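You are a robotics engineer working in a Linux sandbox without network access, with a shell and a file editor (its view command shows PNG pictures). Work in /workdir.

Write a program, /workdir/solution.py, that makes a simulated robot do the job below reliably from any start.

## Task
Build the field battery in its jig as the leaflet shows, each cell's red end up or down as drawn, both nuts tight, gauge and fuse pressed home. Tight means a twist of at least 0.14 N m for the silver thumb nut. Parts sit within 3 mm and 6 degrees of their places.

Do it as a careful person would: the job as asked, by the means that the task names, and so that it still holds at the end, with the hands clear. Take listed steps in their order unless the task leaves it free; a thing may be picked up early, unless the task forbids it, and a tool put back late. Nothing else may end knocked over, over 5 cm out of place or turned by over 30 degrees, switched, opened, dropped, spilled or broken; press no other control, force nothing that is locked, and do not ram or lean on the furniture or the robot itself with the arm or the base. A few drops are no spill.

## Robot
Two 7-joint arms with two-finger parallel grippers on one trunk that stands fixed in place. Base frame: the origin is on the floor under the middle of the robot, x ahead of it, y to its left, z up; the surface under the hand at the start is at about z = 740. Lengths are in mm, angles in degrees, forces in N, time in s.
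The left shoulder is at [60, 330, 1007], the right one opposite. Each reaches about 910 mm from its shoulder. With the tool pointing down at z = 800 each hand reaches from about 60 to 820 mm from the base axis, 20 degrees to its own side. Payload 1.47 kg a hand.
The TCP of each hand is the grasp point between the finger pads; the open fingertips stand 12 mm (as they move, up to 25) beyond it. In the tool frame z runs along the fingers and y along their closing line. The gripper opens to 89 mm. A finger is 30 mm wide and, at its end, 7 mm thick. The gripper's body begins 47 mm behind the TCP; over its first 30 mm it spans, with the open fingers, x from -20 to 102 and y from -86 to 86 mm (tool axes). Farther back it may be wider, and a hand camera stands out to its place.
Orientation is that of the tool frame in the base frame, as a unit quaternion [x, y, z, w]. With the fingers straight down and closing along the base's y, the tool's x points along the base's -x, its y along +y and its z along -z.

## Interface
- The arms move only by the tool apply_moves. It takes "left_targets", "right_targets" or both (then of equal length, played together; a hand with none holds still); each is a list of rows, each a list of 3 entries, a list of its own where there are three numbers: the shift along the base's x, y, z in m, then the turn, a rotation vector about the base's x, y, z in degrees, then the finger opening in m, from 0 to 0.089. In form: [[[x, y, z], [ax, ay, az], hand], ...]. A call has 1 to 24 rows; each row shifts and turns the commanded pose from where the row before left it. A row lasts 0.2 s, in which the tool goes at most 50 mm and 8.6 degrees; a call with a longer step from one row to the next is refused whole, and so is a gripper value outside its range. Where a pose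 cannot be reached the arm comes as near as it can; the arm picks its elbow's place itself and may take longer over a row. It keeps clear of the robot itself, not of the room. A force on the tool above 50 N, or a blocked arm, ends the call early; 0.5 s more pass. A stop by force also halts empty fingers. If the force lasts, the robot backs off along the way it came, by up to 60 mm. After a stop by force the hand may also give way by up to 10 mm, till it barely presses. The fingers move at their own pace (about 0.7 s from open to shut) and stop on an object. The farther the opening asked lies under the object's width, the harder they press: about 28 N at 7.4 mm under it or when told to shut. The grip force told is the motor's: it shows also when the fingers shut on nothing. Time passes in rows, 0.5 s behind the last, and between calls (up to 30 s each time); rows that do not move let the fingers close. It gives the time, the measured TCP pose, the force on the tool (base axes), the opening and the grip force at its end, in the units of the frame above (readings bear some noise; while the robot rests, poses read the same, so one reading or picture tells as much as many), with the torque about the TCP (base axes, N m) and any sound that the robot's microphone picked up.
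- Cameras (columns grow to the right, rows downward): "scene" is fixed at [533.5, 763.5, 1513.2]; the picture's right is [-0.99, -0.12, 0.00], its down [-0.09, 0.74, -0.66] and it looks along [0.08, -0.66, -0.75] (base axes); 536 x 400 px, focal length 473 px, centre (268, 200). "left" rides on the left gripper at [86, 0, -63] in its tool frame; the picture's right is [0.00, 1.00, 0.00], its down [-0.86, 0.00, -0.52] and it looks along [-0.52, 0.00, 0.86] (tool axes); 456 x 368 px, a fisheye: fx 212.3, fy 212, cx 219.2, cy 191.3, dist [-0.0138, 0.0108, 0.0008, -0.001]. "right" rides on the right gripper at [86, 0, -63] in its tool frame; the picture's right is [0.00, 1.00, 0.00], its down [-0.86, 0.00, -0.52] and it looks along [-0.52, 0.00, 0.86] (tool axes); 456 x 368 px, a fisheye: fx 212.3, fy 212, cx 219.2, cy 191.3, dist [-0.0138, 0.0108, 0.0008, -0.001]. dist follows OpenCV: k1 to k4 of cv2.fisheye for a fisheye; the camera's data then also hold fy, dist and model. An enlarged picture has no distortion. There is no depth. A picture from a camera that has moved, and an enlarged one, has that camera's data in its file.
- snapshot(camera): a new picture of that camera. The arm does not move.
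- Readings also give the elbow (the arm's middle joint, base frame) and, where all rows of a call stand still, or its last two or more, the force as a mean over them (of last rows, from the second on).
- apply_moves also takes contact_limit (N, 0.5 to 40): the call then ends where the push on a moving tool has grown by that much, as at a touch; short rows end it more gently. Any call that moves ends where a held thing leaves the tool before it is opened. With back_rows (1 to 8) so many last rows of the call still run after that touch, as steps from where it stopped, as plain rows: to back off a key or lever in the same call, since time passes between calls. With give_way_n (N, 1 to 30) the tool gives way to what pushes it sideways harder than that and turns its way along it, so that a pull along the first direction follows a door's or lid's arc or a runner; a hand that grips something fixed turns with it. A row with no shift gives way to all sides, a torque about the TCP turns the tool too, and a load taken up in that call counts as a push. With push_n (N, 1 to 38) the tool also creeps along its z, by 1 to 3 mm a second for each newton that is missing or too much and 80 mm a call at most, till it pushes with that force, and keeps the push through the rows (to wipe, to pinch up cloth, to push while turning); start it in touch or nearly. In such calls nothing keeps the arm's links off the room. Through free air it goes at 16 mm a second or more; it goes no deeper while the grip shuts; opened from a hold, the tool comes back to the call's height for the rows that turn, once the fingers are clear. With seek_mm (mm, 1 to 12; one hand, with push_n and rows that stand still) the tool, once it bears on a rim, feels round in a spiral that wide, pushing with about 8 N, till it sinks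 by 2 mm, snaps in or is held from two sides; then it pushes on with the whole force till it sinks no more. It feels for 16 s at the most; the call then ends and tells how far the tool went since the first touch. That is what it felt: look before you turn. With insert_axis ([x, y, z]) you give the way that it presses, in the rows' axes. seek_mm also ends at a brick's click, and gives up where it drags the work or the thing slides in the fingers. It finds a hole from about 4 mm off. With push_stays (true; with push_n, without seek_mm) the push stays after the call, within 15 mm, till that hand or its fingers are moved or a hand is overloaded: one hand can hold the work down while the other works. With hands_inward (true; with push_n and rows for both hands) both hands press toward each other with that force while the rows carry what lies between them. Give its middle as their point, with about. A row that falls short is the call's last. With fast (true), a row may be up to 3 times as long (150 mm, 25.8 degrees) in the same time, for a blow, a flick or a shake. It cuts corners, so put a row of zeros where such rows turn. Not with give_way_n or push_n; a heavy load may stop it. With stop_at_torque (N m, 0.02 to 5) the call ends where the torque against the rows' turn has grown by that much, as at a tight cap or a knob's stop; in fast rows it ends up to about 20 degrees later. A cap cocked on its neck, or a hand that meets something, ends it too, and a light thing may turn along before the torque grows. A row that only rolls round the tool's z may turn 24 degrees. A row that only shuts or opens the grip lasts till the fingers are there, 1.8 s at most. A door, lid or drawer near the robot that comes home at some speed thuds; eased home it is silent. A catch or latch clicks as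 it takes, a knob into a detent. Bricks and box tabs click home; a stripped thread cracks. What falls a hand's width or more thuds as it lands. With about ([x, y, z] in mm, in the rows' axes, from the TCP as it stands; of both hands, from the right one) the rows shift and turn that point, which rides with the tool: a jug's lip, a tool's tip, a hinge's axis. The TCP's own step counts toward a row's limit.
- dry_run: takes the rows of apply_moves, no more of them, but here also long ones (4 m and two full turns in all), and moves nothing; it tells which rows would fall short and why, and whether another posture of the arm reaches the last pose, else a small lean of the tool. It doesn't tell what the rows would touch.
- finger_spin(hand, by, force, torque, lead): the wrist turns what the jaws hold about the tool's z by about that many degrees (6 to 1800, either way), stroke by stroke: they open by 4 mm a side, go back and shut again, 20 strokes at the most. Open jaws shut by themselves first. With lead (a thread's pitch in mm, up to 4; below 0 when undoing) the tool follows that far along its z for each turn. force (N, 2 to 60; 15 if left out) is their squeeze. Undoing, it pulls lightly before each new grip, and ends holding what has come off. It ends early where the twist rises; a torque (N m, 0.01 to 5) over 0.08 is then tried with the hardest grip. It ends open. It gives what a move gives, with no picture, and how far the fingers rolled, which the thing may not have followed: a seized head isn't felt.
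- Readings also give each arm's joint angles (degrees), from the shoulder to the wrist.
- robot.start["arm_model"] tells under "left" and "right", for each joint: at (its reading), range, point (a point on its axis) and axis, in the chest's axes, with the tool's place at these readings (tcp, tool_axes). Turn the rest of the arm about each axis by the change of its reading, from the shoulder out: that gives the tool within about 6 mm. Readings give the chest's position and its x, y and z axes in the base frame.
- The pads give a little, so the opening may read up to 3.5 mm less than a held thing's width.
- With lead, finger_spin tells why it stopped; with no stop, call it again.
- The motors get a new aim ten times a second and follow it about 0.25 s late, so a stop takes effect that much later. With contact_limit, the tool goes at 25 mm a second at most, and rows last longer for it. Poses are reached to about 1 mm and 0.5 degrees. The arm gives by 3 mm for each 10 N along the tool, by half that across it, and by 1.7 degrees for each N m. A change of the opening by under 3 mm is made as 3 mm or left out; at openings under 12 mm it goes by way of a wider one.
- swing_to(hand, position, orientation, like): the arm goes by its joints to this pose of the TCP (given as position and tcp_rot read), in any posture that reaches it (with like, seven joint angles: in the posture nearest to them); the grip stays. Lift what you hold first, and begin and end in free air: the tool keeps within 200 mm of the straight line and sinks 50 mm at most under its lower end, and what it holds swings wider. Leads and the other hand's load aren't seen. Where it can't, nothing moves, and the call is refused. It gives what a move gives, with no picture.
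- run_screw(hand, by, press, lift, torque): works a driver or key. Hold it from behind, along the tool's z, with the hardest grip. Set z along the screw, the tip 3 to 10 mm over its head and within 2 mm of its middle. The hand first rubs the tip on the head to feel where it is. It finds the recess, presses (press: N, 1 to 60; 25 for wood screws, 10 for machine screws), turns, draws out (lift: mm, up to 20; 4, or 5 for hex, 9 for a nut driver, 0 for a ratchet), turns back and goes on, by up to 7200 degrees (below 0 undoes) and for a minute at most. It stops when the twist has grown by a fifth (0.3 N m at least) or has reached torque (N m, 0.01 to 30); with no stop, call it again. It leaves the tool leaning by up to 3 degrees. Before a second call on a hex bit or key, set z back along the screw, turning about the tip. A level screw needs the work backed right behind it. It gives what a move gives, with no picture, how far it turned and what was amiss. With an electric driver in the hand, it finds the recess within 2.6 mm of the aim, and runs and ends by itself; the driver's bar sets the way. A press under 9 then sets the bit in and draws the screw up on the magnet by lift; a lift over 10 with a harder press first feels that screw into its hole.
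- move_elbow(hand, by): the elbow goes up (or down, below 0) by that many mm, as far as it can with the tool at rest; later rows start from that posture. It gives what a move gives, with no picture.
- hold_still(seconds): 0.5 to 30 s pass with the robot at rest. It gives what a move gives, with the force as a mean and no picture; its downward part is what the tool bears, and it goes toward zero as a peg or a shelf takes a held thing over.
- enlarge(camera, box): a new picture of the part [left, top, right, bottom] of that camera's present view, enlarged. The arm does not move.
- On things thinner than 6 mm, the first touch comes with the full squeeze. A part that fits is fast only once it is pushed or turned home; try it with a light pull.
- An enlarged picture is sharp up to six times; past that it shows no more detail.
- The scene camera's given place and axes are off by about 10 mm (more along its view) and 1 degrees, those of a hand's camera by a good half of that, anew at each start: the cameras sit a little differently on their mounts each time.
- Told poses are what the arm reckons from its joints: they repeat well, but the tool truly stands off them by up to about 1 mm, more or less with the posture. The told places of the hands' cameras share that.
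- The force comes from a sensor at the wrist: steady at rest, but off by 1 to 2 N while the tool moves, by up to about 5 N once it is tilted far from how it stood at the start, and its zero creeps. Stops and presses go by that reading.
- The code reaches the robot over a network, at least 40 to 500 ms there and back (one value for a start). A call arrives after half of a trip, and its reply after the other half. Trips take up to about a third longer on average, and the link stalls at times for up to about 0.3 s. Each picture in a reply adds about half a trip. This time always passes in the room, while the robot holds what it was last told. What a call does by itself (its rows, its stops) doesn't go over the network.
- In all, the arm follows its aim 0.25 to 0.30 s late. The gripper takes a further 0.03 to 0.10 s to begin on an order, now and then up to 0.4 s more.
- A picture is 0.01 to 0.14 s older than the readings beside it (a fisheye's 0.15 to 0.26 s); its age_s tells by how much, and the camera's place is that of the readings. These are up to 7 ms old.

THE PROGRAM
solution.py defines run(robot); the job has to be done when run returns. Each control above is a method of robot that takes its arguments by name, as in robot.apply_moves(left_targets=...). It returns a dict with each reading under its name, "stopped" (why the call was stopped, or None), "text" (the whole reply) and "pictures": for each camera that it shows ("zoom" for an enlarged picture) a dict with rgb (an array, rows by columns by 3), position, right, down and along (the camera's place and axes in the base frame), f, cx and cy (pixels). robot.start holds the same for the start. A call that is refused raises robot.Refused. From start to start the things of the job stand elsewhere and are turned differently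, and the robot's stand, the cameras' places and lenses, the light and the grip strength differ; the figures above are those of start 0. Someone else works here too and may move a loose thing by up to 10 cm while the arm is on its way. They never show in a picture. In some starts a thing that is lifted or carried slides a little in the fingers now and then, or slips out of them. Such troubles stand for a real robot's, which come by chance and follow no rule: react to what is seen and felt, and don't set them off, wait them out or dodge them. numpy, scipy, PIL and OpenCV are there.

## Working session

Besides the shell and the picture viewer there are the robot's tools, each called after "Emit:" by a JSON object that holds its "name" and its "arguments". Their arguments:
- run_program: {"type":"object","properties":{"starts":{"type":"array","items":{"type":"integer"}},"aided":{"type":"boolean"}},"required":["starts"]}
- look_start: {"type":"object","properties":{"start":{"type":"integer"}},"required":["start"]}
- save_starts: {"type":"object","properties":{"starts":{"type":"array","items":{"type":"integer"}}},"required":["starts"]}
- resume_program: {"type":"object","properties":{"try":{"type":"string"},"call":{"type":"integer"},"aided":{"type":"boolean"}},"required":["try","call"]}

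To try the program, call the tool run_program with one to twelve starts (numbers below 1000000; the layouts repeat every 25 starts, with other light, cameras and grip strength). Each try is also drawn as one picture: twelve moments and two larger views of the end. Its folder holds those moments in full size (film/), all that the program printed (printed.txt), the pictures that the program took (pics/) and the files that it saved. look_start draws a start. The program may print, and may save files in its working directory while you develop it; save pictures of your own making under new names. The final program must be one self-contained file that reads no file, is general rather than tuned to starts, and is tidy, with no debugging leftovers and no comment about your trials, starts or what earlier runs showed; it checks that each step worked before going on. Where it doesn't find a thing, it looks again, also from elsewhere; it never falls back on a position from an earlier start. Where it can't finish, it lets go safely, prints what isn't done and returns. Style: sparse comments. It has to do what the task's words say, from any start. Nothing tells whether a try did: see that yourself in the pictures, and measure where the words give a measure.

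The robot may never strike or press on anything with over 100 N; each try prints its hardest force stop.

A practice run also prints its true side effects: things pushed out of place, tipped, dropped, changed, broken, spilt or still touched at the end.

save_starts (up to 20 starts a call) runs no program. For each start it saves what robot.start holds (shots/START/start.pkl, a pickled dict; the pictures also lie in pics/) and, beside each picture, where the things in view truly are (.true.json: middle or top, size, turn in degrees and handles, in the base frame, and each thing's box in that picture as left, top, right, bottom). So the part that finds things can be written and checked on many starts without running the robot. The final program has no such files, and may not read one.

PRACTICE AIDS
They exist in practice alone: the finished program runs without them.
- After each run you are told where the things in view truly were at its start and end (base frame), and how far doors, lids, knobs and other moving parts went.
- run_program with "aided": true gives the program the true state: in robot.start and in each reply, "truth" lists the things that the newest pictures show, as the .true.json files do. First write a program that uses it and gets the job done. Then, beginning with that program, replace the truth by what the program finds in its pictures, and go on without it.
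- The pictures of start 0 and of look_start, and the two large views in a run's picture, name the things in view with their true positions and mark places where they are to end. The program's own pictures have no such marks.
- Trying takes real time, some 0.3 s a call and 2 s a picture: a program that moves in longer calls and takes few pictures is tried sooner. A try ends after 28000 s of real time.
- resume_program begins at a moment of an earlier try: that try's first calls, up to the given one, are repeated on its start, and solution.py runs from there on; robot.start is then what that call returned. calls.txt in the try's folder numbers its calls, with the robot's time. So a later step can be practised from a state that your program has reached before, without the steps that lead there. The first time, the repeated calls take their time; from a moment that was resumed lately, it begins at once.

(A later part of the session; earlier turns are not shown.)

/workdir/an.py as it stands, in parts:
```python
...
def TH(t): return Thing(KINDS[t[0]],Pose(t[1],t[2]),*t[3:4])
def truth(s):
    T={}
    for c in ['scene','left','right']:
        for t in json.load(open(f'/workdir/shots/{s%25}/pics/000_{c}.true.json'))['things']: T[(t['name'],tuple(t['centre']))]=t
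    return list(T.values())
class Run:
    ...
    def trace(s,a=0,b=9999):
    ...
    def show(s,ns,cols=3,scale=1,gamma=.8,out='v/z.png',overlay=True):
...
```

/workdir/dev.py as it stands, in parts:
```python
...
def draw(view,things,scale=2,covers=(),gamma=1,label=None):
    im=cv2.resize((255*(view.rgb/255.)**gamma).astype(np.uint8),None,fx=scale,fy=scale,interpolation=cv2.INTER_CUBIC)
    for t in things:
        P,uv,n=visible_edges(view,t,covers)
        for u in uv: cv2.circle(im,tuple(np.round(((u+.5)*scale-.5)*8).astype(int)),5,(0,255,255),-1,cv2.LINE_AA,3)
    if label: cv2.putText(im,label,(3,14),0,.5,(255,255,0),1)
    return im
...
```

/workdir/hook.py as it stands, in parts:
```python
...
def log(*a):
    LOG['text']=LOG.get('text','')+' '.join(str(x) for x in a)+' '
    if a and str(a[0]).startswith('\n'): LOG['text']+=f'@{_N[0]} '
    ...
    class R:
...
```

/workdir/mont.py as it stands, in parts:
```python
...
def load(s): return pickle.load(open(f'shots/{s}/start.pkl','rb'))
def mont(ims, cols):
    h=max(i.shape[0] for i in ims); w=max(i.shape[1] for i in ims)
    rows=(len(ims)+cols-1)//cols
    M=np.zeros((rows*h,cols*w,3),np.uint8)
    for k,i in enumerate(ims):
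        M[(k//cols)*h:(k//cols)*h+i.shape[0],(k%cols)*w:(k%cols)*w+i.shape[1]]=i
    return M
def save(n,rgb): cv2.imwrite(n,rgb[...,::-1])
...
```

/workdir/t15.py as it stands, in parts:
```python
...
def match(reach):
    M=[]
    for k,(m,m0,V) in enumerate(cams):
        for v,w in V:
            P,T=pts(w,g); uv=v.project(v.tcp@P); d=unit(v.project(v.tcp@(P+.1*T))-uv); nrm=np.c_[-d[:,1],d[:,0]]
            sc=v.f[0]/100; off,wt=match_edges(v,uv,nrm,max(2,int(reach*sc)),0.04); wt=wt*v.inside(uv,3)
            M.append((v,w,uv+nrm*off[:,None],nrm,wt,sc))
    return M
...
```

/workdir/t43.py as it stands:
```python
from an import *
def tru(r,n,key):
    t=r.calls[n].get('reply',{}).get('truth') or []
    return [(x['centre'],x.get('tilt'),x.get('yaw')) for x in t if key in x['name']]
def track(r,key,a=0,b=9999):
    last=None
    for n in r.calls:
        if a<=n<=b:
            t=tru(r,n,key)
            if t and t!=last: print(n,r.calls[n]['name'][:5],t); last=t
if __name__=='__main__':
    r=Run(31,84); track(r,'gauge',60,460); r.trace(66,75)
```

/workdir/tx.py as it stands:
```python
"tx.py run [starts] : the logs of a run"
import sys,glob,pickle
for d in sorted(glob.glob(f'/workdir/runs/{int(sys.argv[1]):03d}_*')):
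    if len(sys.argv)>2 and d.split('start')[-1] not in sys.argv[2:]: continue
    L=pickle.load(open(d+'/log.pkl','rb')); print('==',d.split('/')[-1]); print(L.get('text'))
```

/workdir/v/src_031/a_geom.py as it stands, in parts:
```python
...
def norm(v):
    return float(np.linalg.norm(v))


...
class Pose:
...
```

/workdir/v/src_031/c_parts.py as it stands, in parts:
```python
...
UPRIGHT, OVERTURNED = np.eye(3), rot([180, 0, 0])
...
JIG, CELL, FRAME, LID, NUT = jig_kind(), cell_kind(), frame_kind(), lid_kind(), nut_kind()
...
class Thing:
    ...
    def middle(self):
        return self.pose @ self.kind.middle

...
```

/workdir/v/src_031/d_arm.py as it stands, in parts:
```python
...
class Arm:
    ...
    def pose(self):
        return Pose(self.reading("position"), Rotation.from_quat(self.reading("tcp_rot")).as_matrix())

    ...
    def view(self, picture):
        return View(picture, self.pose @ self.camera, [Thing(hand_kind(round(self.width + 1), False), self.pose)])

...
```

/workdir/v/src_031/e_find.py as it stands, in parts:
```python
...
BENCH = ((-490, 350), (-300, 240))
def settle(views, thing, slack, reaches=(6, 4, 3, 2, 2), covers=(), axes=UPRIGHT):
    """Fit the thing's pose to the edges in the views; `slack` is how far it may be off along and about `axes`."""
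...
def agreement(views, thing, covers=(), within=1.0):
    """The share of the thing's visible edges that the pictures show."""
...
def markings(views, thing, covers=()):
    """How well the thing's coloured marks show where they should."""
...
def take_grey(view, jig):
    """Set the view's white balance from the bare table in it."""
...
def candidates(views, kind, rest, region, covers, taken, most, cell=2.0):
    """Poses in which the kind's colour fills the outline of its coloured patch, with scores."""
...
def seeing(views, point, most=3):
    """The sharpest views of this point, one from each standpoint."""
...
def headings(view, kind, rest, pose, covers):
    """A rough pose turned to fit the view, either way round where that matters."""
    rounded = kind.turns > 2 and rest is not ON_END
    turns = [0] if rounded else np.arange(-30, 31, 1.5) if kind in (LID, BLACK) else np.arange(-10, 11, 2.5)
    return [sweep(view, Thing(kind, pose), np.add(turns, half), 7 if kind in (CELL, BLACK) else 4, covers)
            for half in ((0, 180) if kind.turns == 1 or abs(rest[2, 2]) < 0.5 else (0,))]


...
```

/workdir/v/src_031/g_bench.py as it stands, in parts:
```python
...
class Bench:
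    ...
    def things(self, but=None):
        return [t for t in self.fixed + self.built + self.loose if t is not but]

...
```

```bash
cd /workdir; cat > t44.py <<'E'
from t43 import *
r=Run(31,76)
last=None
for n in r.calls:
    if 424<=n<=500 or 590<n<635 and n%3==0:
        t=(tru(r,n,'lid'),tru(r,n,'nut'))
        if t[0] and t!=last: print(n,str(t).replace('.0','')); last=t
r.trace(428,436); r.trace(466,472)
r.show([429,436,465,468],cols=2,scale=.8)
E
python t44.py | cut -c1-200
```

```text
424 ([([586, 414, 836], 0, -58)], [([462, 649, 746], 0, 178), ([321, 611, 746], 0, 81)])
425 ([([586, 414, 836], 0, -58)], [([461, 648, 766], 0, 178), ([321, 611, 746], 0, 81)])
426 ([([586, 414, 836], 0, -58)], [([461, 648, 875], 0, 178), ([321, 611, 746], 0, 81)])
427 ([([586, 414, 836], 0, -58)], [([540, 487, 875], 0, 163), ([321, 611, 746], 0, 81)])
429 ([([586, 414, 836], 0, -58)], [([541, 488, 860], 0, 163), ([321, 611, 746], 0, 81)])
431 ([([586, 414, 836], 0, -58)], [([541, 488, 858], 0, 163), ([321, 611, 746], 0, 81)])
432 ([([586, 414, 836], 0, -58)], [([540, 488, 853], 0, 162), ([321, 611, 746], 0, 81)])
433 ([([585, 414, 836], 0, -58)], [([539, 488, 848], 0, 162), ([321, 611, 746], 0, 81)])
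434 ([([585, 414, 836], 0, -58)], [([539, 487, 848], 0, 161), ([321, 611, 746], 0, 81)])
446 ([([585, 414, 836], 0, -58)], [([539, 487, 848], 0, 161), ([321, 611, 746], 0, 82)])
449 ([([585, 414, 836], 0, -58)], [([539, 487, 848], 0, 161), ([320, 611, 766], 0, 82)])
450 ([([585, 414, 836], 0, -58)], [([539, 487, 848], 0, 161), ([321, 611, 875], 0, 82)])
451 ([([585, 414, 836], 0, -58)], [([539, 487, 848], 0, 161), ([444, 542, 746], 180, 102)])
464 ([([585, 414, 836], 0, -58)], [([539, 487, 848], 0, 161), ([444, 542, 746], 180, 103)])
467 ([([585, 414, 836], 0, -58)], [([539, 487, 848], 0, 161), ([444, 542, 766], 180, 102)])
468 ([([585, 414, 836], 0, -58)], [([539, 487, 848], 0, 161), ([445, 542, 874], 180, 103)])
469 ([([585, 414, 836], 0, -58)], [([539, 487, 848], 0, 161), ([631, 342, 874], 180, 73)])
470 ([([585, 414, 836], 0, -58)], [([539, 487, 848], 0, 161), ([631, 342, 875], 180, 73)])
471 ([([585, 414, 836], 0, -58)], [([539, 487, 848], 0, 161), ([631, 343, 860], 180, 72)])
473 ([([585, 414, 836], 0, -58)], [([539, 487, 848], 0, 161), ([631, 343, 858], 180, 72)])
474 ([([585, 414, 836], 0, -58)], [([539, 487, 848], 0, 161), ([631, 343, 850], 180, 72)])
475 ([([585, 414, 836], 0, -58)], [([539, 487, 848], 0, 161), ([632, 343, 843], 180, 72)])
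476 ([([585, 414, 836], 0, -58)], [([539, 487, 848], 0, 161), ([631, 342, 862], 180, 72)])
477 ([([585, 414, 836], 0, -58)], [([539, 487, 848], 0, 161), ([631, 342, 873], 180, 72)])
478 ([([585, 414, 836], 0, -58)], [([539, 487, 848], 0, 161), ([631, 342, 875], 180, 72)])
480 ([([585, 414, 836], 0, -58)], [([539, 487, 848], 0, 161), ([631, 342, 859], 180, 72)])
481 ([([585, 414, 836], 0, -58)], [([539, 487, 848], 0, 161), ([631, 342, 860], 180, 72)])
482 ([([585, 414, 836], 0, -58)], [([539, 487, 848], 0, 161), ([630, 343, 857], 180, 72)])
483 ([([585, 414, 836], 0, -58)], [([539, 487, 848], 0, 161), ([631, 342, 850], 180, 72)])
484 ([([585, 414, 836], 0, -58)], [([539, 487, 848], 0, 161), ([631, 342, 843], 180, 72)])
485 ([([585, 414, 836], 0, -58)], [([539, 487, 848], 0, 161), ([631, 342, 862], 180, 72)])
486 ([([585, 414, 836], 0, -58)], [([539, 487, 848], 0, 161), ([631, 342, 874], 180, 72)])
489 ([([585, 414, 836], 0, -58)], [([539, 487, 848], 0, 161), ([630, 342, 860], 180, 72)])
491 ([([585, 414, 836], 0, -58)], [([539, 487, 848], 0, 161), ([630, 342, 857], 180, 72)])
492 ([([585, 414, 836], 0, -58)], [([539, 487, 848], 0, 161), ([630, 342, 850], 180, 72)])
493 ([([585, 414, 836], 0, -58)], [([539, 487, 848], 0, 161), ([631, 342, 843], 180, 72)])
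494 ([([585, 414, 836], 0, -58)], [([539, 487, 848], 0, 161), ([631, 342, 863], 180, 72)])
495 ([([585, 414, 836], 0, -58)], [([539, 487, 848], 0, 161), ([630, 343, 874], 180, 72)])
496 ([([585, 414, 836], 0, -58)], [([539, 487, 848], 0, 161), ([521, 66, 874], 180, 41)])
497 ([([585, 414, 836], 0, -58)], [([539, 487, 848], 0, 161), ([521, 66, 875], 180, 41)])
498 ([([585, 414, 836], 0, -58)], [([539, 487, 848], 0, 161), ([522, 67, 781], 180, 41)])
499 ([([585, 414, 836], 0, -58)], [([539, 487, 848], 0, 161), ([522, 66, 749], 180, 41)])
500 ([([585, 414, 836], 0, -58)], [([539, 487, 848], 0, 161), ([522, 66, 746], 180, 41)])
591 ([([586, 414, 836], 0, -58)], [([540, 487, 848], 0, 161), ([631, 342, 843], 180, 75)])
594 ([([586, 415, 836], 0, -58)], [([540, 487, 848], 0, 161), ([631, 342, 843], 180, 75)])
609 ([([586, 415, 836], 0, -58)], [([540, 487, 848], 0, 161), ([631, 342, 843], 180, 74)])
624 ([([586, 415, 836], 0, -58)], [([540, 487, 848], 0, 161), ([631, 341, 843], 180, 75)])
627 ([([586, 415, 836], 0, -58)], [([540, 487, 848], 0, 161), ([632, 341, 863], 180, 75)])
630 ([([586, 415, 836], 0, -58)], [([540, 487, 848], 0, 161), ([522, 66, 874], 178, 78)])
633 ([([586, 415, 836], 0, -58)], [([540, 487, 848], 0, 161), ([522, 66, 746], 179, 78)])
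428 enlarge
429 apply l 4 d=0.4,0.6,-15.1 w=0 g=9 {'contact_limit': 6} > 540.0,487.9,879.2 F=-0.6,0.0,-0.4 M=-0.02,-0.12,-0.04 w=20.7 g=27.5 
430 enlarge
431 apply l 1 d=-0.2,-0.2,-2.0 w=0 g=9  > 540.0,487.7,877.0 F=-0.3,-0.1,-0.1 M=0.00,-0.08,-0.04 w=20.7 g=27.8 
432 apply l 7 d=-0.0,-0.0,-6.9 w=0 g=9 {'contact_limit': 3} > 539.8,487.5,872.4 F=-0.5,-0.2,-0.2 M=0.00,-0.08,-0.03 w=20.7 g=27.9 stopped in row 7 (left hand): the force on the tool changed by as much
433 apply l 2 d=0.0,0.0,0.0 w=0 g=9 {'push_n': 8, 'seek_mm': 3, 'insert_axis': [0, 0, -1]} > 539.1,487.9,864.8 F=1.1,-6.1,4.1 M=0.10,-0.05,-0.06 w=20.7 g=28.0 
434 apply l 3 d=0.0,0.0,-2.4 w=0 g=9 {'contact_limit': 3} > 539.1,487.8,864.8 F=-1.0,-0.6,0.1 M=0.04,-0.07,-0.04 w=20.7 g=27.8 stopped in row 3 (left hand): the force on the tool changed by as much
435 apply l 1 d=0.0,0.0,0.0 w=0 g=29  > 539.2,487.8,864.9 F=-0.2,-0.1,-0.4 M=0.01,-0.06,-0.04 w=29.9 g=0.0 
436 apply l 2 d=0.1,0.0,28.5 w=0 g=29  > 539.2,488.1,893.0 F=-0.4,0.2,-0.3 M=-0.05,-0.08,-0.04 w=29.9 g=0.0 
466 enlarge
467 apply l 3 d=0.0,0.0,20.0 w=0 g=9  > 444.9,541.9,785.8 F=0.0,-0.3,-0.4 M=0.04,-0.03,-0.04 w=21.2 g=28.1 
468 apply l 6 d=0.4,0.0,108.1 w=0 g=9  > 445.4,542.4,894.1 F=-0.4,-0.7,-0.5 M=0.08,-0.09,-0.03 w=21.2 g=27.6 
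469 apply l 10 d=186.4,-200.1,0.5 w=30 g=9  > 631.5,341.5,894.3 F=-0.1,-0.5,-0.3 M=0.06,-0.06,-0.03 w=21.2 g=28.0 
470 enlarge
471 apply l 4 d=-0.1,0.2,-15.0 w=0 g=9 {'contact_limit': 6} > 631.6,342.6,879.8 F=-0.1,-0.4,0.0 M=0.05,-0.06,-0.03 w=21.2 g=27.9 
472 enlargeTraceback (most recent call last):
  File "/workdir/t44.py", line 9, in <module>
    r.show([429,436,465,468],cols=2,scale=.8)
    ~~~~~~^^^^^^^^^^^^^^^^^^^^^^^^^^^^^^^^^^^
  File "/workdir/an.py", line 37, in show
    v=s.view(n); F=[f for f in s.fits if n in f['views']] if overlay else []; im=draw(v,[],scale,gamma=gamma,label=str(n))
  File "/workdir/an.py", line 16, in view
    v=s.V[n]; f=sorted((f for f in glob.glob(f'{s.dir}/pics/*.png') if '/000_' not in f),key=lambda f:int(f.split('/')[-1].split('_')[0]))[::-1][list(s.V)[::-1].index(n)]
      ~~~^^^
KeyError: 429
```

View /workdir/v/z.png

```text
The path /workdir/v/z.png does not exist. Please provide a valid path.
```

```bash
cd /workdir; cat > t44.py <<'E'
from t43 import *
r=Run(31,71); r.trace(396,436)
print([c['refused'][:200] for n,c in r.calls.items() if 'refused' in c][:3])
for n in (400,412,421,424,426,428,433,436,444,451,454): print(n,tru(r,n,'frame'))
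print([n for n in r.V if 396<n<460])
E
python t44.py | cut -c1-190
```

```text
396 enlarge
  -- step9
397 apply l 2 d=-0.4,0.5,60.1 w=0 g=74  > 658.6,-70.5,954.8 F=-0.6,0.1,-0.1 M=0.01,-0.03,0.01 w=73.5 g=0.0 
398 apply l 2 d=-64.2,27.6,28.1 w=0 g=74  > 595.6,-42.7,983.2 F=-0.7,0.4,-0.1 M=-0.01,-0.02,-0.05 w=73.5 g=0.0 
399 apply l 2 d=-73.7,31.5,32.0 w=0 g=74  > 521.4,-10.8,1015.1 F=-0.6,0.6,0.1 M=-0.01,0.00,-0.07 w=73.5 g=0.0 
400 apply l 15 d=36.5,433.1,-117.7 w=30 g=74  > 557.6,422.5,897.7 F=-0.2,0.0,0.2 M=0.00,0.02,0.01 w=73.5 g=0.1 
401 enlarge
402 apply l 6 d=-0.9,-0.6,-109.0 w=1 g=74 {'contact_limit': 6} > 556.2,421.6,788.9 F=-0.4,0.2,0.0 M=-0.01,-0.01,0.01 w=73.5 g=0.1 
403 enlarge
404 apply l 4 d=-0.8,0.9,-18.7 w=1 g=74 {'contact_limit': 6} > 555.9,423.0,769.5 F=-0.5,0.1,0.2 M=0.00,-0.02,0.01 w=73.5 g=0.1 
405 enlarge
406 apply l 4 d=0.5,-0.7,-0.9 w=1 g=74 {'contact_limit': 6} > 556.1,421.9,768.9 F=-0.4,0.4,0.3 M=-0.04,0.00,-0.02 w=73.5 g=0.1 
407 apply l 2 d=0.1,-0.0,-2.0 w=0 g=74 {'contact_limit': 3} > 555.8,421.7,766.4 F=-0.3,0.2,0.1 M=-0.02,-0.01,0.00 w=73.5 g=0.0 
408 apply l 1 d=0.0,0.0,0.0 w=0 g=46  > 555.9,421.7,766.6 F=-0.6,-0.1,0.2 M=-0.02,-0.03,0.01 w=58.8 g=28.0 
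409 apply l 2 d=0.0,0.0,0.0 w=0 g=46  > 555.9,421.7,766.6 F=-0.7,0.0,0.4 M=-0.03,-0.03,-0.01 w=58.8 g=27.9 
410 enlarge
411 apply l 3 d=0.0,0.0,20.0 w=0 g=46  > 555.6,420.9,786.8 F=-0.3,0.3,-0.9 M=-0.02,-0.05,-0.01 w=58.8 g=28.2 
412 apply l 6 d=-0.5,-0.7,110.6 w=0 g=46  > 555.7,421.0,897.8 F=-0.5,0.1,-0.3 M=-0.01,-0.02,0.00 w=58.8 g=28.0 
413 apply l 2 d=0.1,0.1,59.9 w=0 g=46  > 555.2,421.0,956.9 F=-0.3,-0.1,-0.5 M=0.01,-0.02,0.02 w=58.8 g=27.9 
414 swing_to REFUSED swing_to was refused: it found no way there; nothing moved
415 apply l 19 d=87.8,-387.3,-59.9 w=103 g=46  > 623.5,115.1,909.9 F=-0.6,0.4,-0.5 M=-0.02,-0.06,0.06 w=58.8 g=27.7 
  -- trouble
416 apply l 16 d=7.1,270.2,-12.5 w=83 g=46  > 630.2,385.4,897.5 F=-0.4,-0.1,-0.3 M=0.02,-0.01,0.03 w=58.8 g=28.3 
417 enlarge
418 apply l 5 d=0.1,-0.0,-95.8 w=0 g=46  > 630.3,385.2,802.1 F=-0.5,0.5,-0.7 M=-0.04,-0.04,-0.03 w=58.8 g=27.7 
419 apply l 14 d=0.0,0.0,-32.5 w=0 g=46 {'contact_limit': 5} > 630.8,385.2,769.6 F=-0.4,0.3,-0.2 M=-0.04,0.01,-0.02 w=58.8 g=27.8 
420 apply l 24 d=0.0,0.0,-23.0 w=0 g=46 {'contact_limit': 3} > 630.5,385.3,766.1 F=-0.1,0.1,1.0 M=0.02,0.01,0.02 w=58.8 g=28.8 stopped in row 6 (left hand): the force on the tool changed by 
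421 apply l 1 d=0.0,0.0,0.0 w=0 g=76  > 630.5,385.3,766.1 F=-0.2,0.1,0.1 M=0.00,0.01,0.01 w=75.6 g=0.2 
422 apply l 7 d=0.0,0.0,131.3 w=0 g=76  > 630.0,385.9,897.6 F=-0.6,0.1,-0.3 M=0.00,-0.05,0.02 w=75.6 g=0.0 
423 apply l 4 d=1.1,-0.6,-0.1 w=0 g=74  > 631.6,384.7,897.7 F=-0.6,0.3,0.1 M=-0.03,-0.04,0.00 w=75.6 g=0.0 
424 enlarge
425 apply l 6 d=0.7,-0.4,-109.0 w=0 g=74 {'contact_limit': 6} > 631.9,384.4,788.7 F=-0.1,0.3,0.1 M=-0.03,0.02,0.00 w=75.6 g=0.1 
426 enlarge
427 apply l 4 d=2.1,-2.0,-18.6 w=2 g=74 {'contact_limit': 6} > 633.3,382.8,770.2 F=-0.2,0.2,0.2 M=0.00,0.03,0.00 w=75.6 g=0.1 
428 enlarge
429 apply l 4 d=0.2,-1.7,-1.1 w=1 g=74 {'contact_limit': 6} > 633.8,380.3,769.4 F=-0.2,0.2,0.1 M=-0.01,0.00,0.00 w=75.6 g=0.0 
430 apply l 3 d=0.1,0.1,-2.1 w=0 g=74 {'contact_limit': 3} > 633.8,380.5,766.7 F=-0.4,0.2,0.2 M=0.00,-0.01,0.00 w=75.6 g=0.2 
431 apply l 1 d=0.0,0.0,0.0 w=0 g=46  > 633.9,380.6,766.9 F=-0.2,0.5,0.6 M=-0.03,-0.11,0.02 w=58.4 g=28.0 
432 apply l 2 d=0.0,0.0,0.0 w=0 g=46  > 633.9,380.6,766.9 F=-0.5,0.6,0.8 M=-0.02,0.07,-0.02 w=58.4 g=28.1 
433 enlarge
434 apply l 3 d=0.0,0.0,20.0 w=0 g=46  > 633.9,380.2,786.5 F=-0.4,0.3,-0.5 M=-0.02,0.03,-0.02 w=58.4 g=27.8 
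435 apply l 6 d=-0.2,-0.4,110.6 w=0 g=46  > 634.1,380.4,897.2 F=-0.3,0.2,-0.5 M=-0.01,0.03,0.00 w=58.4 g=27.6 
436 apply l 19 d=10.6,-345.6,0.0 w=102 g=46  > 641.4,146.6,916.3 F=-0.3,0.1,-0.5 M=0.03,0.00,0.03 w=58.4 g=27.8 
['swing_to was refused: it found no way there; nothing moved', 'swing_to was refused: it found no way there; nothing moved', 'swing_to was refused: it found no way there; nothing moved']
400 [([561.0, 422.0, 753.0], 4, 179.0)]
412 [([561.0, 421.0, 884.0], 4, 179.0)]
421 [([635.0, 384.0, 749.0], 0, 180.0)]
424 [([635.0, 384.0, 749.0], 0, 180.0)]
426 [([711.0, 377.0, 749.0], 0, 180.0)]
428 [([711.0, 377.0, 749.0], 0, 180.0)]
433 [([712.0, 378.0, 749.0], 0, 179.0)]
436 [([664.0, 78.0, 882.0], 13, 109.0)]
444 []
451 [([708.0, 384.0, 749.0], 0, -180.0)]
454 [([708.0, 384.0, 749.0], 0, -180.0)]
[401, 403, 405, 410, 417, 424, 426, 428, 433, 447, 454, 456, 458]
```

```bash
cd /workdir; cat > t44.py <<'E'
from t43 import *
r=Run(31,71)
for n in (396,400,412,413,415,416,435,436,437,438,445,446,465,466,467,468):
    c=r.calls[n]; rp=c.get('reply',{})
    print(n,c['name'],rp.get('left_joint angles'),rp.get('left_elbow'),rp.get('left_position'),[l for l in rp.get('text','').split('\n') if 'short' in l or 'reach' in l or 'limit' in l][:1], c['args'].get('like') and np.round(c['args']['like']))
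print(r.log['start']['arm_model']['left']['range'])
print(r.calls[415]['reply']['text'][:600])
E
python t44.py | cut -c1-420; for r in 25 28 30 31; do python tx.py $r | grep -c "NOSWING"; python tx.py $r | grep -c "does not get to"; done
```

```text
396 enlarge None None None [] None
400 apply_moves [39.9, 19.4, -71.4, 133.9, -87.3, -33.2, 75.2] [179.1, 296.0, 1278.0] [557.6, 422.5, 897.7] [] None
412 apply_moves [38.9, 18.0, -70.3, 134.5, -87.2, -32.6, 73.7] [175.1, 300.9, 1280.0] [555.7, 421.0, 897.8] [] None
413 apply_moves [52.2, 14.9, -83.9, 124.4, -111.6, -34.4, 100.0] [151.1, 297.8, 1289.0] [555.2, 421.0, 956.9] [] None
415 apply_moves [17.3, 71.9, -51.4, 26.8, -101.1, -90.6, 96.0] [348.0, 282.9, 1067.1] [623.5, 115.1, 909.9] ['left hand out of reach, approached as far as the arm can: row 13 (row 13: joint 6 at its end (1 is at the shoulder); short by 9.0 mm and 2.0 degrees)'] None
416 apply_moves [31.0, 27.5, -56.3, 116.8, -95.1, -31.4, 94.5] [221.0, 284.0, 1253.4] [630.2, 385.4, 897.5] [] None
435 apply_moves [24.8, 26.2, -49.3, 115.2, -97.3, -30.9, 92.6] [221.9, 299.1, 1255.1] [634.1, 380.4, 897.2] [] None
436 apply_moves [14.2, 68.6, -41.0, 27.0, -115.3, -85.7, 104.1] [347.0, 292.9, 1077.0] [641.4, 146.6, 916.3] ['left hand out of reach, approached as far as the arm can: row 11 (row 11: the arm is stretched; short by 4.0 mm and 1.0 degrees)'] None
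437 apply_moves [13.5, 69.0, -42.2, 24.0, -114.2, -87.3, 105.9] [348.2, 297.0, 1075.0] [639.6, 146.9, 925.7] ['left hand out of reach, approached as far as the arm can: row 1 (row 1: the arm is stretched; short by 21.0 mm and 0.0 degrees)'] None
438 apply_moves [17.6, 37.3, -23.3, 65.7, -137.9, -76.8, 98.3] [272.0, 283.8, 1211.0] [573.2, 164.8, 1002.5] [] None
445 swing_to None None None [] [ 16.  11. -11.  99. -51.  -0.  -6.]
446 apply_moves [0.4, 19.1, -20.0, 113.7, -114.9, -20.0, 104.3] [202.9, 347.0, 1268.1] [629.9, 385.0, 897.4] [] None
465 apply_moves [-47.8, 16.2, 33.9, 129.4, -61.8, -2.7, 44.8] [164.9, 401.9, 1275.8] [632.6, 384.3, 897.0] [] None
466 apply_moves [-31.1, 72.5, 79.5, 81.9, -34.9, 61.8, -66.0] [329.1, 431.1, 1086.0] [642.3, 33.1, 896.9] [] None
467 enlarge None None None [] None
468 apply_moves [-5.8, 78.0, 74.4, 42.9, -32.3, 74.7, -73.1] [353.0, 308.8, 1053.8] [707.4, -16.2, 895.2] [] None
[[-175.0, 175.0], [-116.0, 118.0], [-175.0, 175.0], [-3.0, 181.0], [-175.0, 175.0], [-95.0, 178.0], [-175.0, 175.0]]
t: 811.8
left_position: [623.5, 115.1, 909.9]
left_tcp_rot: [0.733, -0.626, 0.184, 0.193]
left_wrist_force: [-0.6, 0.4, -0.5]
left_moment: [-0.02, -0.06, 0.06]
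left_gripper_width: 58.8
left_grasp_force: 27.7
left_joint angles: [17.3, 71.9, -51.4, 26.8, -101.1, -90.6, 96.0]
left_elbow: [348.0, 282.9, 1067.1]
left hand out of reach, approached as far as the arm can: row 13 (row 13: joint 6 at its end (1 is at the shoulder); short by 9.0 mm and 2.0 degrees)
right_position: [260.9, -630.2, 1119.9]
right_tcp_rot: [0.906, -0.423, -0.001, -0.001]
right_wrist_force: [0.3, 0.0, -0.5]
right_moment: [0.0
0
0
10
0
0
0
11
2
```

```bash
cd /workdir; cat > t45.py <<'E'
import glob,pickle,re,collections,numpy as np
S=collections.defaultdict(list)
for d in sorted(glob.glob('/workdir/runs/028_*')+glob.glob('/workdir/runs/03*')):
    T=pickle.load(open(d+'/log.pkl','rb')).get('text','').split('\n')
    for i,l in enumerate(T):
        m=re.match(r'pick (\w+)',l)
        if m:
            k=m.group(1); k='block' if k in('red','blue','black') else k
            head=re.split(r' m[01]\.|put down',l)[0]
            s=[float(x) for x in re.findall(r' s([01]\.\d\d)',head)]
            for j,x in enumerate(s[:4]): S[k,j].append((x,d[-10:]))
            s=re.findall(r'(?:end -?[\d.]+|/\d+) s([01]\.\d\d)',l)
            if s: S[k,'c'].append((float(s[0]),d[-10:]))
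for k in sorted(S,key=str):
    v=sorted(S[k]); print(k,len(v),'med',v[len(v)//2][0],' '.join(f"{a:.2f}"[1:] for a,b in v[:14]))
E
python t45.py
```

```text
('block', 'c') 72 med 0.95 .55 .62 .62 .68 .69 .77 .77 .78 .78 .80 .80 .81 .81 .81
('block', 0) 79 med 0.97 .74 .76 .78 .78 .80 .80 .80 .82 .83 .84 .85 .89 .92 .92
('block', 1) 79 med 0.94 .02 .12 .13 .58 .60 .62 .67 .67 .75 .81 .82 .82 .82 .82
('block', 2) 76 med 0.95 .60 .60 .60 .63 .69 .71 .73 .73 .78 .78 .81 .82 .83 .83
('block', 3) 76 med 0.82 .58 .59 .60 .61 .62 .64 .65 .68 .68 .69 .69 .72 .72 .72
('cell', 'c') 215 med 0.92 .29 .67 .67 .69 .70 .71 .71 .71 .72 .72 .72 .73 .73 .73
('cell', 0) 285 med 0.94 .32 .36 .53 .54 .57 .58 .63 .63 .64 .64 .64 .65 .65 .67
('cell', 1) 267 med 0.91 .44 .48 .53 .66 .66 .66 .70 .71 .71 .71 .71 .72 .72 .72
('cell', 2) 262 med 0.89 .44 .56 .62 .64 .65 .65 .66 .67 .68 .68 .69 .70 .70 .70
('cell', 3) 261 med 0.83 .58 .60 .61 .62 .62 .63 .63 .66 .67 .68 .68 .69 .70 .70
('frame', 'c') 24 med 0.95 .72 .86 .89 .92 .93 .93 .94 .94 .94 .94 .95 .95 .95 .95
('frame', 0) 38 med 0.95 .52 .52 .53 .56 .88 .91 .92 .92 .94 .94 .94 .94 .94 .94
('frame', 1) 38 med 0.94 .26 .44 .47 .58 .58 .59 .59 .76 .79 .81 .88 .92 .92 .92
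('frame', 2) 36 med 0.94 .55 .55 .66 .66 .67 .76 .77 .80 .89 .90 .92 .92 .92 .93
('frame', 3) 35 med 0.93 .65 .66 .67 .67 .77 .78 .80 .86 .88 .90 .91 .92 .93 .93
('fuse', 'c') 18 med 0.95 .76 .94 .94 .94 .95 .95 .95 .95 .95 .95 .95 .95 .95 .95
('fuse', 0) 28 med 0.92 .07 .66 .81 .81 .86 .86 .89 .89 .89 .90 .91 .92 .92 .92
('fuse', 1) 26 med 0.91 .73 .77 .78 .79 .80 .80 .81 .82 .84 .89 .89 .90 .91 .91
('fuse', 2) 26 med 0.9 .68 .78 .79 .81 .82 .82 .82 .84 .87 .88 .88 .89 .89 .90
('fuse', 3) 26 med 0.81 .65 .70 .72 .73 .74 .74 .78 .79 .79 .79 .80 .80 .80 .81
('gauge', 'c') 20 med 0.85 .72 .73 .76 .79 .80 .80 .80 .83 .83 .85 .85 .86 .89 .89
('gauge', 0) 28 med 0.97 .22 .34 .63 .83 .89 .92 .93 .93 .93 .93 .94 .94 .96 .96
('gauge', 1) 25 med 0.87 .51 .70 .74 .76 .81 .82 .83 .84 .85 .85 .86 .86 .87 .87
('gauge', 2) 25 med 0.85 .54 .66 .71 .72 .74 .77 .79 .80 .83 .83 .83 .84 .85 .85
('gauge', 3) 25 med 0.84 .56 .67 .70 .72 .72 .76 .76 .76 .77 .78 .82 .83 .84 .85
('lid', 'c') 23 med 0.95 .92 .92 .93 .93 .94 .94 .94 .94 .94 .94 .95 .95 .95 .97
('lid', 0) 35 med 0.95 .89 .91 .91 .93 .93 .93 .93 .94 .94 .94 .94 .94 .95 .95
('lid', 1) 35 med 0.94 .87 .88 .89 .90 .90 .90 .91 .91 .91 .93 .93 .93 .93 .93
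('lid', 2) 35 med 0.93 .87 .90 .90 .90 .91 .91 .91 .91 .91 .91 .92 .92 .92 .92
('lid', 3) 35 med 0.93 .87 .87 .89 .89 .89 .90 .90 .90 .90 .91 .91 .91 .91 .91
('nut', 'c') 47 med 0.73 .41 .56 .61 .61 .63 .63 .64 .65 .65 .65 .65 .66 .67 .67
('nut', 0) 62 med 0.91 .14 .54 .61 .69 .73 .73 .77 .77 .78 .86 .87 .87 .88 .88
('nut', 1) 61 med 0.71 .00 .46 .53 .54 .54 .56 .57 .58 .59 .59 .62 .64 .64 .64
('nut', 2) 60 med 0.68 .49 .49 .50 .50 .54 .56 .56 .56 .57 .61 .61 .61 .62 .62
('nut', 3) 59 med 0.72 .45 .45 .47 .49 .51 .53 .53 .55 .62 .62 .64 .66 .66 .67
```

```bash
cd /workdir; cat > t46.py <<'E'
import glob,pickle,re,collections,numpy as np
for d in sorted(glob.glob('/workdir/runs/028_*')+glob.glob('/workdir/runs/031*')):
    L=pickle.load(open(d+'/log.pkl','rb')); out=[]
    for c in L['calls']:
        r=c.get('reply',{})
        if 'refused' in c: out.append(f"REF{c['n']}")
        if 'out of reach' in r.get('text',''): out.append(f"short{c['n']}")
        if 'leant' in r.get('text',''): out.append(f"LEANT{c['n']}")
        if r.get('stopped') and 'above' in r['stopped']: out.append(f"STOP{c['n']}")
    fl={s:[c['n'] for c in L['calls'] if c.get('reply',{}).get(s+'_joint angles',[0]*7)[5]<0] for s in('left','right')}
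    def spans(v):
        o=[]
        for n in v:
            if o and n-o[-1][1]<4: o[-1][1]=n
            else: o.append([n,n])
        return o
    print(d[-11:],' '.join(out)[:150],{s[0]:spans(v) for s,v in fl.items() if v})
E
python t46.py | cut -c1-260
```

```text
028_start51  {}
028_start52 LEANT256 LEANT257 LEANT335 LEANT336 LEANT346 LEANT347 LEANT357 LEANT358 REF378 {'l': [[252, 258], [263, 275], [330, 337], [342, 348], [353, 359], [563, 570]], 'r': [[19, 22], [426, 428], [449, 458]]}
028_start53 REF440 {'r': [[19, 22]]}
028_start54  {'r': [[19, 22], [61, 70]]}
028_start59 REF275 {'r': [[19, 22]]}
028_start60  {'l': [[176, 185], [889, 920]], 'r': [[24, 27], [388, 397]]}
028_start62  {}
028_start63  {'l': [[848, 878]], 'r': [[19, 22], [335, 344], [358, 358], [769, 782]]}
028_start64 REF162 {'l': [[271, 280]], 'r': [[19, 22]]}
028_start66  {'l': [[115, 122]], 'r': [[19, 22]]}
028_start67 REF896 REF897 REF898 REF900 REF901 REF902 {'l': [[24, 24], [306, 320], [325, 338], [343, 355], [360, 372], [954, 954], [959, 959]], 'r': [[432, 441], [455, 464]]}
028_start68 REF806 REF807 REF809 REF810 REF812 REF813 {'l': [[446, 458]], 'r': [[814, 840]]}
031_start71 REF414 short415 short436 short437 REF439 REF440 REF441 REF443 REF444 REF445 {'l': [[138, 147], [223, 247], [386, 438], [442, 442], [446, 446], [452, 453], [465, 465], [500, 519], [550, 569]], 'r': [[20, 23]]}
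031_start73  {'l': [[320, 320], [325, 325]], 'r': [[20, 23]]}
031_start74  {'r': [[21, 24]]}
031_start76  {'r': [[281, 290]]}
031_start77  {'l': [[502, 507]], 'r': [[21, 24], [401, 410]]}
031_start81  {}
031_start84  {'l': [[132, 141]], 'r': [[21, 24]]}
031_start85  {'l': [[221, 230], [236, 247]], 'r': [[21, 24], [484, 493]]}
031_start87  {}
031_start90 REF896 {'l': [[222, 233], [271, 271]], 'r': [[21, 24]]}
031_start91 REF552 {'l': [[117, 124]], 'r': [[21, 24]]}
031_start92  {'l': [[26, 26], [890, 890], [895, 895]], 'r': [[343, 343], [352, 361], [375, 384]]}
```

```bash
cd /workdir; cat > t44.py <<'E'
from t43 import *
r=Run(31,73)
J=Pose(*r.marks[0]['state']['frame'])
last=None
for n in r.calls:
    if 296<=n<=430:
        t=[x for x in tru(r,n,'cell') if x[0][0]<640]; t=(t,tru(r,n,'lid'))
        if t[0] and t!=last: print(n,str(t).replace('.0','')); last=t
print([n for n in r.V if 296<n<400])
r.show([302,306+1 if 307 in r.V else 308,319,327],cols=2,scale=.7) if 0 else None
for m in r.marks:
    if m['tag'] in('survey','trouble') and m['n']<400: print(m['n'],[(t[0][:3],TH(t).middle.round().tolist(),round(TH(t).pose.R[2,2],2)) for t in m['state']['loose'] if t[0] in('lid',) or t[0]=='cell' and abs(TH(t).pose.R[2,2])<.9])
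E
python t44.py | cut -c1-220
```

```text
296 ([([527, 149, 749], 90, 167)], [([474, -10, 749], 0, -99)])
315 ([([527, 148, 749], 90, 166)], [([474, -10, 749], 0, -99)])
318 ([([527, 148, 770], 90, 166)], [([474, -10, 749], 0, -99)])
319 ([([527, 148, 876], 90, 166)], [([474, -10, 749], 0, -99)])
320 ([([498, 0, 876], 90, -134)], [([474, -10, 749], 0, -99)])
321 ([([498, 0, 876], 90, -135)], [([474, -10, 749], 0, -99)])
322 ([([498, 0, 783], 90, -134)], [([474, -10, 749], 0, -99)])
323 ([([498, 0, 767], 91, -142)], [([474, -10, 749], 0, -99)])
324 ([([510, -1, 756], 103, -145)], [([474, -10, 749], 0, -99)])
325 ([([521, 11, 754], 100, -119)], [([474, -10, 749], 0, -99)])
340 ([([521, 10, 755], 101, -107)], [([480, -5, 749], 0, -98)])
343 ([([521, 11, 773], 102, -107)], [([480, -5, 749], 0, -98)])
344 ([([521, 11, 885], 102, -107)], [([480, -5, 749], 0, -98)])
345 ([([490, 7, 879], 92, -129)], [([480, -5, 749], 0, -98)])
347 ([([489, 7, 787], 92, -129)], [([480, -5, 749], 0, -98)])
348 ([([489, 8, 765], 92, -129)], [([480, -4, 749], 0, -98)])
349 ([([486, 2, 759], 90, -131)], [([480, -4, 749], 0, -98)])
379 ([([486, 2, 779], 90, -131)], [([480, -4, 749], 0, -98)])
380 ([([486, 2, 881], 90, -131)], [([480, -4, 749], 0, -98)])
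381 ([([488, 7, 881], 90, -134)], [([480, -4, 749], 0, -98)])
383 ([([487, 8, 784], 90, -134)], [([480, -4, 749], 0, -98)])
384 ([([487, 8, 759], 90, -134)], [([484, -1, 749], 0, -99)])
385 ([([488, 8, 759], 90, -134)], [([484, -1, 749], 0, -99)])
408 ([([487, 8, 759], 90, -135)], [([484, -1, 749], 0, -99)])
411 ([([487, 8, 778], 90, -135)], [([483, -1, 749], 0, -99)])
412 ([([487, 7, 881], 90, -135)], [([483, -1, 749], 0, -99)])
413 ([([488, 8, 881], 90, -134)], [([483, -1, 749], 0, -99)])
415 ([([488, 9, 785], 90, -134)], [([483, -1, 749], 0, -99)])
416 ([([488, 9, 759], 90, -134)], [([484, -1, 749], 0, -99)])
[302, 304, 306, 308, 310, 312, 317, 321, 327, 329, 331, 333, 335, 337, 342, 346, 356, 362, 364, 369, 371, 373, 378, 382, 388, 394, 396]
87 [('lid', [552.0, 132.0, 745.0], np.float64(1.0)), ('cel', [529.0, 159.0, 749.0], np.float64(0.0))]
302 [('lid', [552.0, 132.0, 745.0], np.float64(1.0))]
327 [('lid', [552.0, 132.0, 745.0], np.float64(1.0))]
356 [('lid', [552.0, 132.0, 745.0], np.float64(1.0))]
388 [('lid', [552.0, 132.0, 745.0], np.float64(1.0))]
```

```bash
cd /workdir; python tx.py 31 73 | sed -n 2p | cut -c1-500; cat > t44.py <<'E'
from t43 import *
r=Run(31,73)
print([ (t['name'],t['centre']) for t in truth(73) if 'lid' in t['name']])
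st=r.marks[0]['state']; J=Pose(*st['frame']); things=[TH(t) for t in st['fixed']+st['loose']]
V=[take_grey(r.view(n),J) for n in r.V if n<=r.marks[0]['n']]
V=[v for v in V if v.n>20]
print([v.n for v in V], r.marks[0]['n'])
sh=seeing(V,np.array([474,-10,749.]))
print([v.n for v in sh])
for sc,pose in candidates(V,LID,UPRIGHT,(J,*BENCH),things[:4],[things[0]],5): print(round(sc,2),pose)
save('v/z.png',mont([draw(v,[t for t in things if t.kind is LID],1,gamma=.8,label=str(v.n)) for v in sh[:2]],2))
E
python t44.py | cut -c1-220
```

```text
cal 0.98 [2.3, 1.6, -5.2] [0.1, 0.6, -0.0] cal 0.98 [2.4, 3.2, -3.8] [0.8, 0.2, 0.3] jig 0.33 0.98 [707.4, -21.6, 740.0] [-0.0, -0.0, -102.7] rac1.53 tra2.04 fra1.80 lid1.41 blu2.29 red2.31 gau2.07 fus2.26 cel1.90 cel1.76 cel1.70 cel1.67 cel1.65 cel1.64 cel1.41 bla2.20 nut2.22 nut2.14 
[('pack lid', [474.0, -10.0, 749.0])]
[21, 22, 26, 28, 29, 31, 33, 35, 37, 42, 44, 46, 48, 50, 52, 54, 56, 58, 60, 62, 64, 66, 68, 70, 72, 77, 79, 81, 83, 85, 87] 87
[33, 79, 42]
0.8 [556.0, 125.7, 740.0] [0.0, 0.0, 7.3]
0.55 [470.4, -9.1, 740.0] [-0.0, -0.0, -102.7]
0.53 [451.9, -161.6, 740.0] [0.0, 0.0, 27.3]
0.52 [446.9, -185.4, 740.0] [0.0, 0.0, -72.7]
0.48 [1025.6, 408.0, 740.0] [0.0, 0.0, 27.3]
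```

View /workdir/v/z.png

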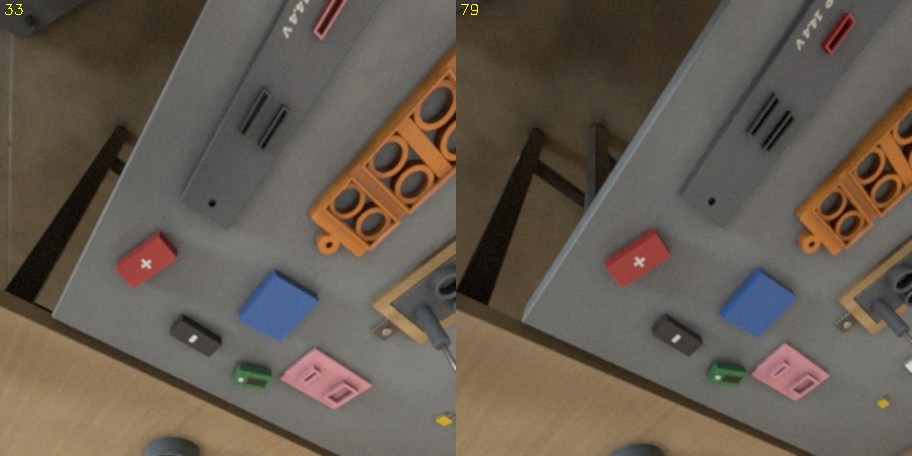

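```bash
cd /workdir; cat > t44.py <<'E'
from t43 import *
r=Run(31,73)
st=r.marks[0]['state']; J=Pose(*st['frame']); things=[TH(t) for t in st['fixed']+st['loose']]
V=[take_grey(r.view(n),J) for n in r.V if 20<n<=r.marks[0]['n']]
print(r.log['text'][:900].split('\npick')[0][-420:])
for name,VV in (('first',[v for v in V if v.n<=52]),('last',[v for v in V if v.n>=72]),('mid',[v for v in V if 52<v.n<72])):
  print(name)
  for sc,pose in candidates(VV,LID,UPRIGHT,(J,*BENCH),things[:4],[things[0]],5)[:3]:
    shown=seeing(VV,pose@LID.middle)
    for t in headings(shown[0],LID,UPRIGHT,pose,things[:4]) if shown else ():
        settle(shown[:1],t,(5,5,.3,0,0,5),(4,3,2),things[:4])
        print(' ',round(sc,2),[v.n for v in shown],t.pose,[round(agreement([v],t,things[:4],1.3),2) for v in shown],round(markings(shown[:2],t,things[:4]),2))
E
python t44.py | cut -c1-420
```

```text
cal 0.98 [2.3, 1.6, -5.2] [0.1, 0.6, -0.0] cal 0.98 [2.4, 3.2, -3.8] [0.8, 0.2, 0.3] jig 0.33 0.98 [707.4, -21.6, 740.0] [-0.0, -0.0, -102.7] rac1.53 tra2.04 fra1.80 lid1.41 blu2.29 red2.31 gau2.07 fus2.26 cel1.90 cel1.76 cel1.70 cel1.67 cel1.65 cel1.64 cel1.41 bla2.20 nut2.22 nut2.14 
search @56 cel1.36 astray [1.29 0.89 0.87] (False, [-114.0, -166.0, 32.0]) 
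first
  0.85 [48, 46, 44] [552.2, 132.2, 740.0] [0.0, 0.0, 25.0] [0.25, 0.21, 0.19] 0.62
  0.85 [48, 46, 44] [489.9, 100.0, 740.0] [-0.0, -0.0, -142.1] [0.17, 0.26, 0.21] 0.69
  0.57 [33, 31, 29] [448.5, -202.3, 740.0] [0.0, 0.0, -30.1] [0.28, 0.22, 0.32] 0.76
  0.57 [33, 31, 29] [380.8, -162.5, 740.0] [0.0, 0.0, 143.9] [0.38, 0.32, 0.17] 0.27
  0.54 [33, 31, 29] [452.0, -176.1, 740.0] [0.0, 0.0, -51.8] [0.23, 0.18, 0.36] 0.84
  0.54 [33, 31, 29] [448.7, -114.6, 740.0] [0.0, 0.0, 71.9] [0.29, 0.28, 0.4] 0.98
last
  1.0 [79, 77] [473.1, -10.0, 740.0] [-0.0, -0.0, -99.3] [0.71, 0.61] 1.0
  1.0 [79, 77] [484.9, 60.7, 740.0] [0.0, 0.0, 80.6] [0.63, 0.61] 0.99
  0.87 [87, 85] [557.1, 120.6, 740.0] [0.0, 0.0, -7.3] [0.34, 0.27] 0.7
  0.87 [87, 85] [488.5, 107.9, 740.0] [-0.0, -0.0, -152.1] [0.37, 0.26] 0.63
  0.75 [72] [785.6, 241.6, 740.0] [0.0, 0.0, -43.5] [0.1] 1.0
  0.75 [72] [724.9, 263.3, 740.0] [-0.0, -0.0, -174.3] [0.13] 1.0
mid
  0.79 [64, 62, 60] [548.5, 102.3, 740.0] [0.0, 0.0, -41.2] [0.21, 0.25, 0.2] 0.51
  0.79 [64, 62, 60] [491.0, 142.3, 740.0] [0.0, 0.0, 144.9] [0.14, 0.23, 0.13] 0.69
  0.65 [60] [455.3, -190.4, 740.0] [0.0, 0.0, -15.8] [0.3] 0.61
  0.65 [60] [379.5, -177.3, 740.0] [0.0, 0.0, 176.1] [0.2] 0.79
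  0.58 [58, 60] [457.6, -175.9, 740.0] [0.0, 0.0, -60.0] [0.11, 0.21] 1.0
  0.58 [58, 60] [411.3, -114.7, 740.0] [0.0, 0.0, 133.4] [0.14, 0.15] 1.0
```

```bash
cd /workdir; cat > t44.py <<'E'
from t43 import *
for s in (90,85,77,74):
  r=Run(31,s); T=[t for t in truth(s) if 'cell' in t['name']]
  st=r.marks[0]['state']; o=[]
  for t in st['loose']:
    if t[0]=='cell':
        t=TH(t); u=min(T,key=lambda u:norm(t.middle-u['centre'])); o.append(f"{(t.middle-u['centre']).round().astype(int).tolist()}z{u['centre'][2]:.0f}{'' if (u['tilt']>90)==(t.pose.R[2,2]<0) else ' FLIP'}")
  print(s,*o, 'rack',[TH(t).pose for t in st['fixed'] if t[0]=='rack'])
r=Run(31,85); track(r,'cell',140,140); r.trace(140,160)
E
python t44.py | cut -c1-300 | cut -c1-260
```

```text
90 [0, -1, 0]z772 [1, 0, 0]z772 [0, 0, 0]z772 [0, 1, 0]z772 [1, -1, -6]z778 [0, 0, 0]z772 [0, 4, -6]z778 [1, 3, -6]z778 rack []
85 [1, 0, 0]z772 [1, 0, 0]z772 [1, 0, 0]z772 [1, 0, 0]z772 [0, 0, 0]z778 [1, 0, 0]z772 [1, 0, 0]z772 [0, 0, 0]z778 rack [[674.3, 232.8, 740.0] [0.0, 0.0, -68.0]]
77 [0, -3, 0]z772 [0, 0, 0]z772 [0, -2, 0]z772 [1, -1, 0]z772 [-1, -2, 0]z772 [1, -2, 0]z778 [-1, -2, 0]z772 [0, -1, 0]z778 rack [[589.6, 211.6, 740.0] [-0.0, -0.0, -102.9]]
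74 [1, 0, 0]z772 [1, 0, 0]z772 [0, 0, 0]z778 [0, 0, 0]z772 [0, 0, 0]z772 [-1, 0, 0]z772 [0, 0, 0]z778 [1, 0, 0]z772 FLIP rack [[590.7, 215.2, 740.0] [-0.0, -0.0, -102.7]]
140 enlar [([704.0, 35.0, 780.0], 0, -69.0), ([558.0, 186.0, 772.0], 0, -73.0), ([683.0, 262.0, 778.0], 180, -68.0), ([719.0, -42.0, 780.0], 0, -176.0), ([735.0, 28.0, 780.0], 0, -116.0), ([515.0, 207.0, 772.0], 0, -156.0), ([668.0, 387.0, 772.0], 0, -13.0), (
140 enlarge
  -- step4
141 apply r 12 d=-202.7,248.5,-0.2 w=0 g=34  > 514.4,205.5,895.5 F=0.6,0.0,0.3 M=-0.02,0.09,0.00 w=34.0 g=0.0 
142 enlarge
143 apply r 4 d=-0.3,-0.1,-55.6 w=0 g=34 {'contact_limit': 6} > 514.2,205.6,839.8 F=0.7,0.3,0.5 M=-0.06,0.12,-0.01 w=34.0 g=0.0 
144 enlarge
145 apply r 4 d=-0.6,-0.2,-32.2 w=0 g=34 {'contact_limit': 6} > 513.6,205.1,807.6 F=0.8,-0.1,0.0 M=0.01,0.11,0.02 w=34.0 g=0.1 
146 enlarge
147 apply r 4 d=-0.4,0.0,-0.9 w=0 g=34 {'contact_limit': 6} > 512.7,204.9,806.8 F=0.5,0.0,0.0 M=0.01,0.06,-0.01 w=34.0 g=0.1 
148 apply r 2 d=0.0,0.1,-1.9 w=0 g=34 {'contact_limit': 3} > 512.7,205.0,804.5 F=0.8,0.1,0.3 M=-0.04,0.11,0.00 w=34.0 g=0.1 
149 apply r 1 d=0.0,0.0,0.0 w=0 g=6  > 512.5,205.5,805.2 F=0.8,0.3,0.6 M=0.02,0.11,0.02 w=18.1 g=27.4 
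150 apply r 2 d=0.0,0.0,0.0 w=0 g=6  > 512.6,205.4,805.1 F=0.7,0.5,0.8 M=0.02,0.10,0.00 w=18.1 g=28.1 
151 enlarge
152 apply r 3 d=0.0,0.0,20.0 w=0 g=6  > 512.6,205.0,824.2 F=0.5,0.1,-0.7 M=-0.03,0.07,-0.01 w=18.1 g=27.6 
153 apply r 6 d=-0.1,-0.2,107.9 w=0 g=6  > 513.1,205.4,932.3 F=0.8,0.2,-0.8 M=-0.04,0.10,0.00 w=18.1 g=27.8 
154 apply r 11 d=173.7,-239.4,0.0 w=45 g=6  > 686.6,-34.5,933.4 F=0.6,0.0,0.2 M=0.00,0.09,-0.01 w=18.1 g=28.1 
155 enlarge
156 apply r 6 d=0.6,-0.4,-101.7 w=0 g=6 {'contact_limit': 6} > 687.5,-34.9,831.6 F=0.6,-0.1,-0.1 M=0.01,0.10,0.00 w=18.1 g=27.5 
157 enlarge
158 apply r 1 d=-0.7,0.5,-2.1 w=0 g=6  > 687.3,-34.5,830.9 F=-0.3,-1.1,2.9 M=-0.14,0.09,-0.02 w=18.1 g=28.3 
159 apply r 9 d=-0.8,0.2,-8.8 w=0 g=6 {'contact_limit': 3} > 687.0,-34.2,830.9 F=0.5,0.1,1.3 M=-0.06,0.09,0.00 w=18.1 g=28.1 stopped in row 4 (right hand): the force on the tool changed by as muc
160 apply r 2 d=0.0,0.0,0.0 w=0 g=6 {'push_n': 8, 'seek_mm': 3, 'insert_axis': [0, 0, -1]} > 686.2,-33.7,828.9 F=0.1,-2.4,9.9 M=-0.20,0.10,-0.01 w=18.1 g=27.9 
```

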